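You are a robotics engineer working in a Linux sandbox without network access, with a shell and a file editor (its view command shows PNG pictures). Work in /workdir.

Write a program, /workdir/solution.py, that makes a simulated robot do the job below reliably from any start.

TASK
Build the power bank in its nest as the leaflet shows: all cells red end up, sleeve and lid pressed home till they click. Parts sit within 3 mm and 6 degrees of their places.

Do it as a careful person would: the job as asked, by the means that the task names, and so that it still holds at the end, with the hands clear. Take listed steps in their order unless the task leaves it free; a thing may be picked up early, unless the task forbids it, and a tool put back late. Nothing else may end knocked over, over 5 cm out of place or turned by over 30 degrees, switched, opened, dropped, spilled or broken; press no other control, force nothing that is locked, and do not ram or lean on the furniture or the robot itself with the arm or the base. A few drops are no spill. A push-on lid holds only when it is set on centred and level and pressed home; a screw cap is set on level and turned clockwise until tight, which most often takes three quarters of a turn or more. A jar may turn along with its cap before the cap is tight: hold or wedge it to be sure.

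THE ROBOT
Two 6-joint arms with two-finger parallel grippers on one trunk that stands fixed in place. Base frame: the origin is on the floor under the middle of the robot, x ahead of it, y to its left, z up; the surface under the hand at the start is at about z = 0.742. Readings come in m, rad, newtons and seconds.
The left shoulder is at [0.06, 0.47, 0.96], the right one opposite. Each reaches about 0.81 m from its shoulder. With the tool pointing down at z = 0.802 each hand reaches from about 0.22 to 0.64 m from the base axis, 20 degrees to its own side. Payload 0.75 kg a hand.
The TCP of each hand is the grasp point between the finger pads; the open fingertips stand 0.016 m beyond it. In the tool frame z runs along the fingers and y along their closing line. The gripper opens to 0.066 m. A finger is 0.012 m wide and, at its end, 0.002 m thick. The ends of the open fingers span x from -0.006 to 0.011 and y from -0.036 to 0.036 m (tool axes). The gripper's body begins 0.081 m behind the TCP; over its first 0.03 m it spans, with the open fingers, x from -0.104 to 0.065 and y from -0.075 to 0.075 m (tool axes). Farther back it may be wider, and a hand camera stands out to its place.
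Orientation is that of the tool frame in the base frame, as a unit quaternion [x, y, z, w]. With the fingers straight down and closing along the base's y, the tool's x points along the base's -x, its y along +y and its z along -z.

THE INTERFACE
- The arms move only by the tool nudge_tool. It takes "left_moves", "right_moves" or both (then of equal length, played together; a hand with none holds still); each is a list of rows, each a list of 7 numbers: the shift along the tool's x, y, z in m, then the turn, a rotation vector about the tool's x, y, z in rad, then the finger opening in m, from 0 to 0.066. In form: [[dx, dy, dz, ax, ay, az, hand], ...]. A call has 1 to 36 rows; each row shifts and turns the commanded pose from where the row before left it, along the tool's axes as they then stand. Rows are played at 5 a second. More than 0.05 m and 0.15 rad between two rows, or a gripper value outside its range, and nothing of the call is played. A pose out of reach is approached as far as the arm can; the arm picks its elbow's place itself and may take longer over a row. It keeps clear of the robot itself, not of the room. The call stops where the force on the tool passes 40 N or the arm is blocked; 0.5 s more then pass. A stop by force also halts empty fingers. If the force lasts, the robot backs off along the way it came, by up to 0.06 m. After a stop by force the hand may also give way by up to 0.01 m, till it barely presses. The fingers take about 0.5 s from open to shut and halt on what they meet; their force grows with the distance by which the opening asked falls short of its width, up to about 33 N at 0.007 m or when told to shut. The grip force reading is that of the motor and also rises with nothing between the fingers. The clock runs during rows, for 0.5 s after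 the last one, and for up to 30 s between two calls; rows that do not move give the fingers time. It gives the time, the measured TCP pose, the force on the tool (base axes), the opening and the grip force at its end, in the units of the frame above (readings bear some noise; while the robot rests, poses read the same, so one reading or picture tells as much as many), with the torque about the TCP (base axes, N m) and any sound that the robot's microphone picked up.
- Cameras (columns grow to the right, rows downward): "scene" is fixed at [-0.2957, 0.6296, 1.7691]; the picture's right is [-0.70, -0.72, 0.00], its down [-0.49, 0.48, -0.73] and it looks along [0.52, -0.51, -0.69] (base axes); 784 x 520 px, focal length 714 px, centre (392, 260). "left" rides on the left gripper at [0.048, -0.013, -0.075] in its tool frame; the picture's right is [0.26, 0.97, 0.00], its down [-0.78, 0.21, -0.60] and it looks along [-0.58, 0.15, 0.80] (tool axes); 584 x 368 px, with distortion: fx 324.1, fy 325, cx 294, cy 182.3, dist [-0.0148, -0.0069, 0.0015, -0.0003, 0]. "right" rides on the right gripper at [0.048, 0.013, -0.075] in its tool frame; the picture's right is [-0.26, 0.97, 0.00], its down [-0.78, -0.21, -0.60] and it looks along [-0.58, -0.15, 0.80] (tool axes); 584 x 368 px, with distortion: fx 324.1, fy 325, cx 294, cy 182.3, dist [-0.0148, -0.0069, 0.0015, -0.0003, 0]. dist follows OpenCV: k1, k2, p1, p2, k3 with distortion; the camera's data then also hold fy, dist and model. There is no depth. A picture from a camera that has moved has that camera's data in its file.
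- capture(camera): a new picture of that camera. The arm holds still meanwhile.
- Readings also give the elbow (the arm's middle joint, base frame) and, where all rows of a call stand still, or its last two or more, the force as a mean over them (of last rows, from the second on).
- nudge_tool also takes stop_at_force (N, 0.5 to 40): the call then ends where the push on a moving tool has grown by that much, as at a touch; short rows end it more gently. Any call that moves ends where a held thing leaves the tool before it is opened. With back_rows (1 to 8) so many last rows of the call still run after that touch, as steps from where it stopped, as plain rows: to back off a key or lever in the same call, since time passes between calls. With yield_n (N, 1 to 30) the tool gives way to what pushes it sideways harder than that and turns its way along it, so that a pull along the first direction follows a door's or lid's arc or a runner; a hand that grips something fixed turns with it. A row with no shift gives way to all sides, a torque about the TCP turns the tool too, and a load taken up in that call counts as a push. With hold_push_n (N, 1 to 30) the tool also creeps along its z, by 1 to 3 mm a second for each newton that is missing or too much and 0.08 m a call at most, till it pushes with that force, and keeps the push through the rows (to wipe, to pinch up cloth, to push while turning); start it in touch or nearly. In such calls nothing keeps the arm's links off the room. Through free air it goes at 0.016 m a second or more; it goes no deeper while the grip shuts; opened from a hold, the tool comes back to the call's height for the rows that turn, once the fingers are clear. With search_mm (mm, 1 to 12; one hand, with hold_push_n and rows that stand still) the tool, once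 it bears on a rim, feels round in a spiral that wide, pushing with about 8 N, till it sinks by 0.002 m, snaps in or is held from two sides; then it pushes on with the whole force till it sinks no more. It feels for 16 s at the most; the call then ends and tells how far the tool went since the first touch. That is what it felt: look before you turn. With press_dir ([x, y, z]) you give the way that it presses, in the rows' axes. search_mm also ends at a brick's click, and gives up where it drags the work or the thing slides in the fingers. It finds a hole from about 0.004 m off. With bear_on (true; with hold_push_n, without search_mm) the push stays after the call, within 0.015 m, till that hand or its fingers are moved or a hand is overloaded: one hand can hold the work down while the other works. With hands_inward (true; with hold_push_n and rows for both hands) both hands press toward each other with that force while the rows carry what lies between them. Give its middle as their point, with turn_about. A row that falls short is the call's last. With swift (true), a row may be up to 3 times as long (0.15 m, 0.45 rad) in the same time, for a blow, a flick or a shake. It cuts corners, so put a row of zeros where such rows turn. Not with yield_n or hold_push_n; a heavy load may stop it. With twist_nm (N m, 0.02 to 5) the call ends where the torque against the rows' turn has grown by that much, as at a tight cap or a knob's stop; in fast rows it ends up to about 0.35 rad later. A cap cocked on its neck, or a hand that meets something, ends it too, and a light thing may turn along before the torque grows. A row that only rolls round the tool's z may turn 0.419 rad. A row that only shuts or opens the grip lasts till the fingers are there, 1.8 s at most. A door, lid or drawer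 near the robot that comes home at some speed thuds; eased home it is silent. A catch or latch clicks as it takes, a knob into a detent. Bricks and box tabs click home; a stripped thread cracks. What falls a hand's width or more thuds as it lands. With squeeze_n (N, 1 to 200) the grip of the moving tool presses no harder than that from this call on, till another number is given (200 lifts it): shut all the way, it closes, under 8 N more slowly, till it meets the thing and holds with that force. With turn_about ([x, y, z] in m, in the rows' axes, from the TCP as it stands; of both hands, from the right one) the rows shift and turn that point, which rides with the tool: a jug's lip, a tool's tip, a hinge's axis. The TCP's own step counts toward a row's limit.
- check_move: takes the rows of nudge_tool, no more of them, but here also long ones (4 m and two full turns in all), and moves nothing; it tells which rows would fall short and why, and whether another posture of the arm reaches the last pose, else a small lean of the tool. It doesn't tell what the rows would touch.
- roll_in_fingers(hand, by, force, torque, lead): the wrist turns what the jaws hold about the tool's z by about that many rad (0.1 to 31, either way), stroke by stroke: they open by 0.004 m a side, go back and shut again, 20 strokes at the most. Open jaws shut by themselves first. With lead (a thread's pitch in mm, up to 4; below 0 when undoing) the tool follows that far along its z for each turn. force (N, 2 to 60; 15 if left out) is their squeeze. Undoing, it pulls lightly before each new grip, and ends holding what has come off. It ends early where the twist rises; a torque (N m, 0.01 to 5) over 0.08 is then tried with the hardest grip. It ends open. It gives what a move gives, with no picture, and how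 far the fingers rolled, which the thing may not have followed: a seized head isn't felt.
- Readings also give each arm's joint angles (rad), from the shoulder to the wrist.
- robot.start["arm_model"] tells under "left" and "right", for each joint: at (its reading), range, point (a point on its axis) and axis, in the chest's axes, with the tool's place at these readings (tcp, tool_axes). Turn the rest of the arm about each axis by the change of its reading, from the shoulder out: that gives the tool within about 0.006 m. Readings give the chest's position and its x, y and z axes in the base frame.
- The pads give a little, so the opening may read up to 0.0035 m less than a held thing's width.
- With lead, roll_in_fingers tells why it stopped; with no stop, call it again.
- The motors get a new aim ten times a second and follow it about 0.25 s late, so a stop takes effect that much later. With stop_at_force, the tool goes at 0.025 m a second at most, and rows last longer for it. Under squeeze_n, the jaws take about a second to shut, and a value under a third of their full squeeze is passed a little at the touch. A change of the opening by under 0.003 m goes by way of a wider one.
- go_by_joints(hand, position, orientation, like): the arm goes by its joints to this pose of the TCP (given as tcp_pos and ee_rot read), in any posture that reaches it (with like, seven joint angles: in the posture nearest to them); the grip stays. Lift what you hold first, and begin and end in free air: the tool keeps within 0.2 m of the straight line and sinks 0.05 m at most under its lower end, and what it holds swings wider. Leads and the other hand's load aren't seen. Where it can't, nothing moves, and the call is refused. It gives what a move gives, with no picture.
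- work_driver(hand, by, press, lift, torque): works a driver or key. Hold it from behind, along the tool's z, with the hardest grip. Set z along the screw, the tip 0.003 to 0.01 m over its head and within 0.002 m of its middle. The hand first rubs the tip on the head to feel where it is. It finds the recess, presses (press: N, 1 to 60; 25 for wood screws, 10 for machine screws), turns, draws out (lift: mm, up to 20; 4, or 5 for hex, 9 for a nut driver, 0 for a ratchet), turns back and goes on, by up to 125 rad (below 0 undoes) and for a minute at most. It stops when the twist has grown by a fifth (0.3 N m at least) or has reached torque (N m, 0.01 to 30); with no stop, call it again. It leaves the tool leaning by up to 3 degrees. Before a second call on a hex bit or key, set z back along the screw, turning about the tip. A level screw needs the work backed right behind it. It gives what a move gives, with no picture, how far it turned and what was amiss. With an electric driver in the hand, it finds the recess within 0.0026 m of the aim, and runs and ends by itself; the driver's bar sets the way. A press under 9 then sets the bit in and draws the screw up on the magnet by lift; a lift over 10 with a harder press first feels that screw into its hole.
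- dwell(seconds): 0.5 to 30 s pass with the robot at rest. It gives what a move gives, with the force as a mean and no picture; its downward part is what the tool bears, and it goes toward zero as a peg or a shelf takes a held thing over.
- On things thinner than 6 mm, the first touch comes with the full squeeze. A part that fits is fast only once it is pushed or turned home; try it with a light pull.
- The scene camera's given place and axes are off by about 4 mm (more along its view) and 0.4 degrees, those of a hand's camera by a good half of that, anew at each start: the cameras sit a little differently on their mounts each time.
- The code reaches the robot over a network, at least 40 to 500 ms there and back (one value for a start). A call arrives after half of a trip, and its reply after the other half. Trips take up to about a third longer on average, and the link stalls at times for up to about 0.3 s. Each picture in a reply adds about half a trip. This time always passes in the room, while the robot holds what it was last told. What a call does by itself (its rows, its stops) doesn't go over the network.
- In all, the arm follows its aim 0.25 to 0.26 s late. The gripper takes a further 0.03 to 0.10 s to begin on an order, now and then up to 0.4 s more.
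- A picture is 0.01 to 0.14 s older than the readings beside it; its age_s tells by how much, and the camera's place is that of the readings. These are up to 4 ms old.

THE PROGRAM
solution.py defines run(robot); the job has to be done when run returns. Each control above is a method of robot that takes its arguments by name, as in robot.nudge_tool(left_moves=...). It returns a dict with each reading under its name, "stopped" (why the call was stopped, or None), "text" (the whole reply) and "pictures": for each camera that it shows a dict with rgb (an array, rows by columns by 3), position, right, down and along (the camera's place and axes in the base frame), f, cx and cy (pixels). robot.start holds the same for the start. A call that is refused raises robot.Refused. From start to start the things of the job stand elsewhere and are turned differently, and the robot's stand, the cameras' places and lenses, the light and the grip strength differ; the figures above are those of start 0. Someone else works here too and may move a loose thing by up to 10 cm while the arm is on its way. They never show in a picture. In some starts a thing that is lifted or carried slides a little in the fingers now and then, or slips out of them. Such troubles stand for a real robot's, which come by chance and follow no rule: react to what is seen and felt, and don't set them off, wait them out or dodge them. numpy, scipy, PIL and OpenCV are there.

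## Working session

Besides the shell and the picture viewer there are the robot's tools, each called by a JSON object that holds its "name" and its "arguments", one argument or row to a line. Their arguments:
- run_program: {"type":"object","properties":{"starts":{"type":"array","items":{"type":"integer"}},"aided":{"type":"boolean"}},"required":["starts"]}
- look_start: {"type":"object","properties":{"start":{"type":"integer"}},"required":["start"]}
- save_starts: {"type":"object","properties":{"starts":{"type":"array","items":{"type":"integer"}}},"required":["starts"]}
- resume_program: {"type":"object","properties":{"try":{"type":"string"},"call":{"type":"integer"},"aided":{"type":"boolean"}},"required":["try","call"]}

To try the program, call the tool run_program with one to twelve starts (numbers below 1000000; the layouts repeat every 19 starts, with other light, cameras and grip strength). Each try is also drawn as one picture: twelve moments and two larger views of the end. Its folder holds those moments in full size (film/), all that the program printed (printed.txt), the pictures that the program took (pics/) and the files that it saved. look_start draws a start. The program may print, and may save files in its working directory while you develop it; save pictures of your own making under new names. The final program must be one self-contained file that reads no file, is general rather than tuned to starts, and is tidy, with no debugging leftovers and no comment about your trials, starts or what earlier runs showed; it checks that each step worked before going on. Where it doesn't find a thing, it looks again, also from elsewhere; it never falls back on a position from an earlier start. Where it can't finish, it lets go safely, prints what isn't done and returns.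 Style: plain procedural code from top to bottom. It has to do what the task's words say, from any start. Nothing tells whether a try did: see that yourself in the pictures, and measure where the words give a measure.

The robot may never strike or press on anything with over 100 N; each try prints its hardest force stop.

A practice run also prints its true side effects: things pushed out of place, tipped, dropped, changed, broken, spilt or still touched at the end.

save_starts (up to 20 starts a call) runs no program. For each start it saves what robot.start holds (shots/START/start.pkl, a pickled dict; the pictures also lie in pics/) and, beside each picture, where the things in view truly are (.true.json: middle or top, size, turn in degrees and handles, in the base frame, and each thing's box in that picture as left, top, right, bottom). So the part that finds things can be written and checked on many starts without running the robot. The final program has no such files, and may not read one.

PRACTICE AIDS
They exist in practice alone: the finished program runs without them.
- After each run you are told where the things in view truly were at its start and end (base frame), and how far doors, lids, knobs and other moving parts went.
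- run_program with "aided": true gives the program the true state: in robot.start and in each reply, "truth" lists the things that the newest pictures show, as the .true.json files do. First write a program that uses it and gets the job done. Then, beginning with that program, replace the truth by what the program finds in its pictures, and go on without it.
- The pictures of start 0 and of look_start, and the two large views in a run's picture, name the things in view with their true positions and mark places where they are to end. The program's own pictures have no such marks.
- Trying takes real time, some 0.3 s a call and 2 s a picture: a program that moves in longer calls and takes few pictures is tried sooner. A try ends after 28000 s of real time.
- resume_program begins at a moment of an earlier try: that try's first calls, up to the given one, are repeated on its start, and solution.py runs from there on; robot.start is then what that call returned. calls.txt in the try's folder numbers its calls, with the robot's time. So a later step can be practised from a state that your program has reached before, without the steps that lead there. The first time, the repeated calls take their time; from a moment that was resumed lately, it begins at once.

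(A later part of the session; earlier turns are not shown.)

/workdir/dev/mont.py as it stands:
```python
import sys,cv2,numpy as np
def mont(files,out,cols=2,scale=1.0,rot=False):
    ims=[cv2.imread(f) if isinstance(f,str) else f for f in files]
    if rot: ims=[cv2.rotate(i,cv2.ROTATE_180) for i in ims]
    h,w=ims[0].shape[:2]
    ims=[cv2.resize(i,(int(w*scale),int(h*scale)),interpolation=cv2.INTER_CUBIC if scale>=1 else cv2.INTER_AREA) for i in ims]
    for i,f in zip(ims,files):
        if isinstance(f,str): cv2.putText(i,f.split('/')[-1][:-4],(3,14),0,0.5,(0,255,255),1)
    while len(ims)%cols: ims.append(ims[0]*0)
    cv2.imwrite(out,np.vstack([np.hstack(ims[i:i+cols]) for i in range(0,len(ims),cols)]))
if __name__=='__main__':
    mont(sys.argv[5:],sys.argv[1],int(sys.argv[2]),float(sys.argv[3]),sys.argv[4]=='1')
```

```bash
cd /workdir; cat dev/mk.sh dev/h1.py dev/e7.py dev/e11.py dev/ck.py dev/show.py dev/truths.py; ls dev runs | head -120
```

```text
#!/bin/bash
cd /workdir; cat src/*.py "$@" > solution.py; python -m pyflakes solution.py 2>/dev/null; python -c "import ast;ast.parse(open('solution.py').read())"
import pickle,time
np.set_printoptions(precision=2,suppress=True,linewidth=200)
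SC=np.repeat([MM,DEG],3)
NAMES={'bottom cap':'cap','green contact board':'green','cell cage':'cage','cell':'cell','blue contact board':'blue','red control board':'red','power button':'button','sleeve':'sleeve','port lid':'lid','cell stand':'stand','leaflet':'leaflet'}
LOG=[];VIEWS=[]
f1=lambda v,s=1e3:' '.join('%.1f'%(x*s) for x in v)
def TRACE(job,arm,miss,pressed):
    LOG.append((arm.hand,arm.aim.copy(),arm.joints.copy(),miss,pressed,job.reply[arm.hand+'_wrist_force']));print('      ',f1(miss),'p %.1f'%(pressed*1e3))
_look=look
LASTVIEW=[]
def look(job,arm,things):
    before={t.name:t.pose for t in things};v=_look(job,arm,things)
    VIEWS.append(Record(tag='',hand=arm.hand,rgb=v.rgb,stated=v.stated,pose=v.pose,focal=v.focal,centre=v.centre,dist=v.dist,faint=v.faint,joints=arm.joints,gap=arm.gap,tool=tool_pose(arm),poses={t.name:pose_of(t) for t in known(job)},held=[t.name for t in job.things if t.holder],fits={n:f and (f.support,f.shown) for n,f in v.fits.items()}))
    print(f'  look{len(VIEWS)-1}:',' '.join(f'{n} {f.support:.2f}/{f.shown:.1f}/{size(job.by[n].pose[:3,3]-before[n][:3,3])*1e3:.1f}' for n,f in v.fits.items() if f))
    return v
def setup(robot,nest,truth):
    job=Record(robot=robot,arms={},things=[],clicks=0);st=robot.start
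    for i,h in enumerate(HANDS):
        q=joints_read(st,h);M=inv(tool_at(h,q))@view_of(st['pictures'][h]).stated
        job.arms[h]=Record(hand=h,slot=24*i,joints=q,zeros=np.zeros(6),mount=M,stated_mount=M,base=np.eye(4),wobble=np.zeros(6),aim=q,aim_known=False,opening=WIDE_OPEN,gap=WIDE_OPEN)
    items=[('nest',level(nest,-90*DEG),spread_of((2,2,.5),(.2,.2,2)))]
    for t in truth:
        if t['name'] in NAMES:
            n=NAMES[t['name']];items.append((n,level([*t['centre'][:2],t['foot_top_z'][0]+(.0013 if n=='blue' else 0)],t['yaw']*DEG),spread_of((2,2,1),(.3,.3,2 if n not in('cell','button') else 0.01))))
    job.spread=block_diag(ARM_SPREAD,ARM_SPREAD,np.zeros((6*len(items),)*2));job.by={}
    for n,T,S in items:
        k=len([t for t in job.things if t.kind==n]);name=n+str(k) if n=='cell' else n
        th=Record(name=name,kind=n,pose=None,holder=None,slot=48+6*len(job.things),**vars(KINDS[n]));job.things.append(th);believe(job,th,T,S);job.by[name]=th
    job.nest=job.by['nest'];job.built=[job.nest]
    for h,arm in job.arms.items():
        regain_aim(job,arm);v=take_view(job,arm)
        f=track(job,v,Record(name='jaws',form=jaws_shape(66),pose=np.eye(4),holder=arm,slot=None,fair=.6),[]);print(h,'jaws',round(f.support,2))
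    return job
def TRACE2(job,arm,force):
    print('      push',force,f1(apply(tool_pose(arm),TIP)),job.reply[arm.hand+'_wrist_force'])
class Counted:
    def __init__(s,r,n=0): s.r=r;s.n=n;s.start=r.start;s.Refused=r.Refused
    def __getattr__(s,k):
        f=getattr(s.r,k)
        def g(**kw):
            s.n+=1;r=f(**kw)
            if r.get('heard'): print('   heard',r['heard'])
            return r
        return g
def checkpoint(job,tag):
    r=job.robot;job.robot=None;rep=job.reply;job.reply={k:v for k,v in rep.items() if k!='pictures'}
    keep=[(t.form,t.cloud) for t in job.things]
    for t in job.things: t.form=t.cloud=None
    pickle.dump(job,open(f'ck_{r.n:04d}_{tag}.pkl','wb'))
    for t,k in zip(job.things,keep): t.form,t.cloud=k
    job.robot=r;job.reply=rep
def restore(robot):
    import base64,zlib
    job=pickle.loads(zlib.decompress(base64.b85decode(STATE)));job.robot=Counted(robot,STATE_N)
    for t in job.things: vars(t).update(vars(KINDS[t.kind]))
    return job
STATE=None
def save(job,name='log.pkl'):
    r=job.robot;job.robot=None;job.reply=None
    pickle.dump((job,LOG,VIEWS),open(name,'wb'));job.robot=r
def goals_for(job,th):
    B=job.by;at=lambda x,y,z:pose(np.array([x,y,z])*MM)
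    if th.kind=='cell': return [site(B['cage'],at(x,y,.9),35*MM,l*MM,l/8) for x,y in POCKETS if (x,y) not in job.full for l in (10,14,18,22,26)]
    b,p,e,ls={'cap':('nest',(0,0,.2),3.5,[0]),'green':('cap',(0,0,7.8),5.2,[6.5,8,9.5,11,13]),'cage':('cap',(0,0,9.4),3.6,[0]),'blue':('cage',(0,0,67.4),13,[0]),'red':('cage',(0,0,74.1),5.4,[0]),
      'button':('red',(0,-11.5,3.65),3.7,[0]),'sleeve':('cap',(0,0,7),85,[0]),'lid':('sleeve',(0,0,75.4),14,[0])}[th.kind]
    return [site(B[b],at(*p),e*MM,l*MM,l/8) for l in ls]
def spots_for(job,th):
    cl=cloud_of(t for t in known(job) if t is not th);out=[]
    for x in np.arange(.3,.42,.03):
        for y in np.arange(-.3,.31,.03):
            d=np.hypot(*(cl[:,:2]-(x,y)).T).min()
            if d>(.04 if th.folds==ROUND else .06): out+=[site(None,level((x,y,TABLE),a)) for a in ([0] if th.folds==ROUND else np.arange(0,2*np.pi/th.folds,np.pi/4))]
    return out[::len(out)//60+1]
def bring(job,th):
    while 1:
        checkpoint(job,th.name)
        t0=time.time();leg=plan(job,th,goals_for(job,th),spots_for(job,th),known(job));arm=leg.arm
        print('==',th.name,arm.hand,'cost %.1f'%leg.cost,'tilt %.0f'%(np.arccos(-leg.tool[2,2])/DEG),'camup',leg.tool[2,0]>0,'tip',f1(apply(leg.grip,TIP)),'lift',leg.place.lift,'final',leg.final,'t %.1f'%(time.time()-t0))
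        pick_up(job,arm,th,leg.grip);print('  held',f1(step_between(inv(leg.grip),th.pose)/SC,1),'gap',arm.gap)
        leg=plan(job,th,goals_for(job,th),spots_for(job,th),known(job)) or leg
        h=put_down(job,arm,th,leg.place,leg.spin);print('  at',f1(step_between(pose_at(leg.place)@leg.spin,pose_of(th))/SC,1),'lift',leg.place.lift)
        if th.kind=='button': look(job,arm,[th,leg.place.base])
        if th.kind in('sleeve','lid') and leg.final:
            checkpoint(job,'press'+th.name);look(job,arm,[th,*job.built]);print('  click',press_home(job,arm));look(job,arm,[th,*job.built])
        let_go(job,arm,th,leg.place)
        v=look(job,arm,[*landmarks(job,leg.place),th]);print('  placed',f1(step_between(pose_at(leg.place),th.pose)/SC,1))
        f=locate(v,th.form,th.pose,free_axes(th,th.pose,2.5,3,2),blinds_for(job,v,th))
        if f: print('  loose %.2f'%f.support,f1(step_between(pose_at(leg.place),f.pose)/SC,1))
        if leg.final:
            job.built.append(th)
            if th.kind=='cell': job.full.append(tuple(np.round(leg.place.offset[:2,3]/MM).astype(int)))
            return
def run(robot):
    if STATE: job=restore(robot)
    else: job=setup(Counted(robot),(0.40,0,0.7484),TRUTH0);job.full=[]
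    B=job.by
    try:
        for hand,sg in (('left',-1),('right',1)) if not STATE else ():
          for P,az,t in (((0.36,-0.06*sg,0.89),50,0),((0.39,-0.07*sg,0.87),90,10),((0.36,-0.25*sg,0.92),20,0)):
            travel(job,job.arms[hand],pose(P,about_z(az*sg*DEG)@about_y((180-t)*DEG)));look(job,job.arms[hand],[B[n] for n in ('nest','green','blue','red','cage','lid')])
        for n in ('cap','green','cage','cell0','cell1','cell2','cell3','cell4','cell5','blue','red','button','sleeve','lid'):
            if not any(t is B[n] for t in job.built): bring(job,B[n])
        for arm in job.arms.values(): park(job,arm)
    finally: save(job)
exec_e7=None
def run(robot):
    job=restore(robot);B=job.by
    try:
        th=B['sleeve'];arm=th.holder;place=goals_for(job,th)[0]
        let_go(job,arm,th,place);job.built.append(th)
        look(job,arm,[th,job.nest])
        th=B['lid'];checkpoint(job,'lid')
        while 1:
            leg=plan(job,th,goals_for(job,th),spots_for(job,th),known(job));arm=leg.arm
            print('==',th.name,arm.hand,'cost %.1f'%leg.cost,'tilt %.0f'%(np.arccos(-leg.tool[2,2])/DEG),'camup',leg.tool[2,0]>0,'tip',f1(apply(leg.grip,TIP)),'lift',leg.place.lift,'final',leg.final)
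            pick_up(job,arm,th,leg.grip);print('  held',f1(step_between(inv(leg.grip),th.pose)/SC,1),'gap',arm.gap)
            leg=plan(job,th,goals_for(job,th),spots_for(job,th),known(job)) or leg
            clicks=job.clicks;checkpoint(job,'lidheld')
            h=put_down(job,arm,th,leg.place,leg.spin);print('  at',f1(step_between(pose_at(leg.place)@leg.spin,pose_of(th))/SC,1),'lift',leg.place.lift)
            if leg.final:
                checkpoint(job,'lidpress')
                print(' click',press_home(job,arm,lambda:pose_at(leg.place)[:3,3]-pose_of(th)[:3,3],clicks))
            let_go(job,arm,th,leg.place)
            v=look(job,arm,[B['sleeve'],th])
            f=locate(v,th.form,th.pose,free_axes(th,th.pose,2.5,3,2),blinds_for(job,v,th))
            if f: print('  loose %.2f'%f.support,f1(step_between(pose_at(leg.place),f.pose)/SC,1))
            if leg.final: break
        for arm in job.arms.values(): park(job,arm)
    finally: save(job)
import sys,glob,base64,zlib,os
f=sorted(glob.glob(f'/workdir/runs/{sys.argv[1]}*/ck_*{sys.argv[2]}*.pkl'))[-1];n=int(os.path.basename(f)[3:7])
open('/workdir/dev/state.py','w').write(f'STATE={base64.b85encode(zlib.compress(open(f,"rb").read()))!r}\nSTATE_N={n}\n');print(f,n)
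import sys
sys.path.insert(0,'/workdir/dev')
from lib import *
def load(run):
    f=glob.glob(f'/workdir/runs/{run}*/log.pkl')[0];return pickle.load(open(f,'rb'))
def show(run,idx,cols=3,px=580,names=None,crop=False):
    job,LOG,V=load(run)[:3];forms={t.name:t.form for t in job.things};ims=[]
    for i in idx:
        v=V[i];it=[(forms[n],v.poses[n]) for n in (names or v.fits) if n in v.poses]
        im=overlay(v,it,[(jaws_shape(round(v.gap/MM)),v.tool,0)],box=None if crop else 'all',px=px)
        cv2.putText(im,f'{i} {v.tag}',(3,14),0,.5,(0,255,255));ims.append(im)
    mont(ims,'/workdir/v/a.png',cols)
if __name__=='__main__':
    show(sys.argv[1],eval(sys.argv[2]),int(sys.argv[3]),int(sys.argv[4]),sys.argv[5].split(',') if len(sys.argv)>5 and sys.argv[5] else None,len(sys.argv)>6)
import sys,re,glob,pickle
sys.path.insert(0,'/workdir/dev')
from maps import things
EXTRA={8:[('power button',(.515,-.301,.748),126)],17:[('power button',(.339,-.163,.748),0)],3:[('red control board',(.502,-.425,.76),-94)],
 5:[('board rest',(.374,-.342,.748),-83)],10:[('board rest',(.514,-.362,.748),-88)],14:[('board rest',(.463,-.272,.748),-91)],
 2:[('leaflet',(.629,-.062,.873),-90)],4:[('leaflet',(.624,0,.873),-90)],7:[('leaflet',(.624,.042,.873),-89)],15:[('leaflet',(.669,-.035,.873),-89)]}
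NAMES={'bottom cap':'cap','green contact board':'green','cell cage':'cage','cell':'cell','blue contact board':'blue','red control board':'red','power button':'button','sleeve':'sleeve','port lid':'lid','cell stand':'stand','leaflet':'leaflet','board rest':'rest'}
def truth(s):
    out=[(NAMES[t['name']],t['centre'],t['yaw'],t['tilt'],t['foot_top_z'][0]) for t in things(s%19) if t['name'] in NAMES]
    for n,c,y in EXTRA.get(s%19,[]):
        if NAMES[n] not in [o[0] for o in out]: out.append((NAMES[n],c,y,0,{'red':.755,'leaflet':.74}.get(NAMES[n],.742)))
    return out
if __name__=='__main__':
    for s in range(19): print(s,set(NAMES.values())-{o[0] for o in truth(s)})
    print([t for t in things(1) if t['name']=='board rest'])
dev:
an10.py
an5.py
an6.py
an8.py
an9.py
base.py
bench.py
cal0_left.pkl
cal0_right.pkl
ck.py
col.pkl
col.py
col2.py
dt.py
dt2.py
dt2_0.pkl
dt2_1.pkl
dt3.py
dt4.py
dt5.py
e1.py
e10.py
e11.py
e12.py
e2.py
e3.py
e4.py
e5.py
e6.py
e7.py
e8.py
e9.py
fit2_blue.pkl
fit2_cage.pkl
fit2_cap.pkl
fit2_cell.pkl
fit2_green.pkl
fit2_lid.pkl
fit2_nest.pkl
fit2_red.pkl
fit2_sleeve.pkl
fit_blue.pkl
fit_cage.pkl
fit_cap.pkl
fit_cell.pkl
fit_green.pkl
fit_lid.pkl
fit_nest.pkl
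fit_red.pkl
fit_sleeve.pkl
fitfinger.py
fitmodels.py
gam.py
grip.py
h1.py
jl.py
job0.pkl
joint.py
kin.py
lib.py
log4.pkl
log5.pkl
maps.py
mk.sh
mont.py
nests.pkl
nests.py
refit.py
refit2.py
refit3.py
refit4.py
show.py
spec.py
state.py
sv.py
t_ekf.py
trk.py
truth0.py
truths.py

runs:
002_start6
003_start0
004_start0
005_start0
006_start0
006_start19
006_start38
007_start2
007_start9
008_start2
009_start2
010_start0
011_start13
011_start18
011_start9
012_start13
012_start18
013_start18
014_start13
014_start18
015_start13
015_start18
016_start0
017_start0
018_start0
019_start0
020_start0
021_start0
022_start20
022_start21
022_start22
022_start23
022_start24
022_start26
022_start27
022_start29
022_start32
022_start33
```

```bash
cd /workdir; ls start0/pics shots | head -40; cat dev/e12.py dev/lib.py dev/sv.py; cat runs/021_start0/printed.txt | head -80
```

```text
shots:
0
1
10
11
12
13
14
15
16
17
18
2
3
4
5
6
7
8
9

start0/pics:
000_left.json
000_left.png
000_right.json
000_right.png
000_scene.json
000_scene.png
def camera_toward(target, heading, slant, distance):
    R = about_z(heading) @ about_y(np.pi - slant - 17 * DEG) @ about_z(np.pi / 2)
    return pose(target - distance * about_z(heading) @ about_y(np.pi - slant) @ UP, R)
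def run(robot):
    job=setup(robot,(0.40,0,0.2),[]);job.things=[];out=[]
    for hand,s in (('left',1),('right',-1)):
        arm=job.arms[hand]
        for (x,y),az,sl,d in (((.6,.1),-10,48,.55),((.42,.1),-15,33,.4),((.28,.08),-20,18,.35),((.3,.34),0,15,.35),((.43,.34),0,28,.37),((.59,.32),0,42,.42),((.38,.0),-55,30,.3)):
            T=camera_toward(np.array([x,y*s,TABLE]),az*s*DEG,sl*DEG,d)@inv(arm.mount)
            travel(job,arm,T)
            r=robot.capture(camera=hand)
            out.append((hand,{k:v for k,v in job.reply.items() if k!='pictures'},r['pictures'][hand]))
    pickle.dump((robot.start,out),open('survey.pkl','wb'))
import glob,pickle,json,time,sys,os
for _f in sorted(glob.glob('/workdir/src/*.py')): exec(compile(open(_f).read(),_f,'exec'))
sys.path.insert(0,'/workdir/dev')
from mont import mont
np.set_printoptions(precision=2,suppress=True,linewidth=200)
SC=np.repeat([MM,DEG],3)
def overlay(view,items,blinds=(),S=3,box=None,pad=12,px=520,gamma=0.8):
    im=cv2.resize((255*(view.rgb[:,:,::-1]/255)**gamma).astype('u1'),None,fx=S,fy=S,interpolation=cv2.INTER_CUBIC);U=[]
    for form,T in items:
        rows,_=visible_edges(view,form,T,[(f,t,0) for f,t in items if t is not T]+list(blinds));u=project(view,apply(T,rows[:,:3]))
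        for p in u: cv2.circle(im,tuple(np.round(((p+.5)*S-.5)*8).astype(int)),9,(255,0,255),-1,cv2.LINE_AA,3)
        U.append(u)
    if box=='all': return cv2.resize(im,None,fx=px/im.shape[1],fy=px/im.shape[1],interpolation=cv2.INTER_AREA)[::-1,::-1].copy()
    U=np.vstack(U)
    if box is None: c=(U.min(0)+U.max(0))/2;r=np.ptp(U,axis=0).max()/2+pad
    else: c,r=np.array(box[:2]),box[2]
    A=np.array([[-1,0,(c[0]+r)*S],[0,-1,(c[1]+r)*S]])*(px/(2*r*S))
    return cv2.warpAffine(im,A,(px,px),flags=cv2.INTER_AREA)
def bundle(build,par,free,views,Ts,iters=6,R=2.0):
    par=dict(par)
    for it in range(iters):
        form=build(par);forms=[build({**par,k:par[k]+1e-2}) for k in free]
        N=len(free)+6*len(views);H=np.eye(N)*1e-2;b=np.zeros(N);rs=[]
        for i,(v,T) in enumerate(zip(views,Ts)):
            eye=v.pose[:3,3];E=edges_seen_from(form,apply(inv(T),eye));P=apply(T,E[:,:3])
            ok=~hidden(form,T,eye,P)&unhidden(v,P,getattr(v,'blinds',()))
            u,n,mo=outline(v,E[ok],T)
            off,w=nearest_edges(v,u,n,E[ok,9],R);w=w*E[ok,10]/(1+(off/(R/3))**2)**2
            J=np.zeros((ok.sum(),N))
            for j,f in enumerate(forms):
                E2=edges_seen_from(f,apply(inv(T),eye))
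                if len(E2)==len(E): J[:,j]=((project(v,apply(T,E2[ok,:3]))-u)*n).sum(1)/1e-2
            J[:,len(free)+6*i:][:,:6]=np.einsum('ni,nij->nj',n,mo)
            H+=J.T@(J*w[:,None]);b+=J.T@(w*off);rs.append(np.sqrt((w*off**2).sum()/w.sum()))
        x=np.linalg.solve(H,b)
        for j,k in enumerate(free): par[k]+=x[j]
        Ts=[moved(T,x[len(free)+6*i:][:6]) for i,T in enumerate(Ts)]
    sd=np.sqrt(np.diag(np.linalg.inv(H)))*0.3
    print(', '.join(f'{k}={par[k]:.2f}'+(f'({sd[j]:.2f})' if sd[j]>.08 else '') for j,k in enumerate(free)),'rms',np.round(np.mean(rs),2))
    return par,Ts
import sys;sys.path.insert(0,'/workdir/dev')
from lib import *
def survey_of(s): return pickle.load(open(glob.glob(f'/workdir/runs/*_start{s}/survey.pkl')[-1],'rb'))
if __name__=='__main__':
    st,out=survey_of(int(sys.argv[1]));idx=eval(sys.argv[2])
    mont([out[i][2]['rgb'][::-1,::-1,::-1].copy() for i in idx],'/workdir/v/a.png',3)
  look0: sleeve 0.80/0.9/1.0 nest 0.96/0.2/0.0
== lid right cost 3.3 tilt 16 camup True tip 0.0 0.0 6.9 lift 0.0 final True
  look1: lid 0.88/1.0/0.5
  look2: lid 0.85/0.9/0.1
       0.4 1.7 -19.8 p -0.3
       1.2 4.4 -11.7 p -4.1
       0.2 2.5 -5.5 p -4.4
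       1.2 0.5 -2.8 p -4.3
       1.1 0.3 -1.0 p -3.6
       0.9 -0.1 1.7 p -4.7
  look3: lid 0.68/0.8/1.7
  held 0.0 0.0 -1.6 -0.7 0.8 -0.3 gap 0.0532
  look4: lid 0.64/0.8/0.2
  look5: lid 0.72/0.8/0.1
       0.8 2.5 -30.0 p -0.6
       1.5 2.5 -23.2 p -2.8
       1.9 1.6 -18.3 p -5.2
  look6: lid 0.77/0.8/0.0 nest 1.00/0.1/0.0
       1.6 1.6 -18.6 p -4.9
       1.7 0.6 -16.1 p -4.9
       0.6 -0.8 -15.4 p -3.1
       0.2 -1.6 -13.7 p -2.3
       -0.3 -2.1 -12.9 p -0.6
       0.6 -0.6 -8.2 p -2.8
       -0.8 -0.7 -6.5 p 0.1
       -0.0 -0.2 -2.5 p -0.2
       0.0 -0.3 -1.5 p 1.3
       -0.1 -0.7 -1.4 p 3.7
       -0.1 -0.8 -1.3 p 3.9
       -0.2 -0.9 -1.3 p 4.0
  at 0.2 0.9 1.3 0.0 0.1 0.1 lift 0.0
   heard snap
       -0.1 -0.9 -0.3 p 7.0
 click True
  look7: lid 0.76/0.9/0.4
  loose 0.75 -0.2 -0.1 0.2 -0.3 0.2 0.2
```

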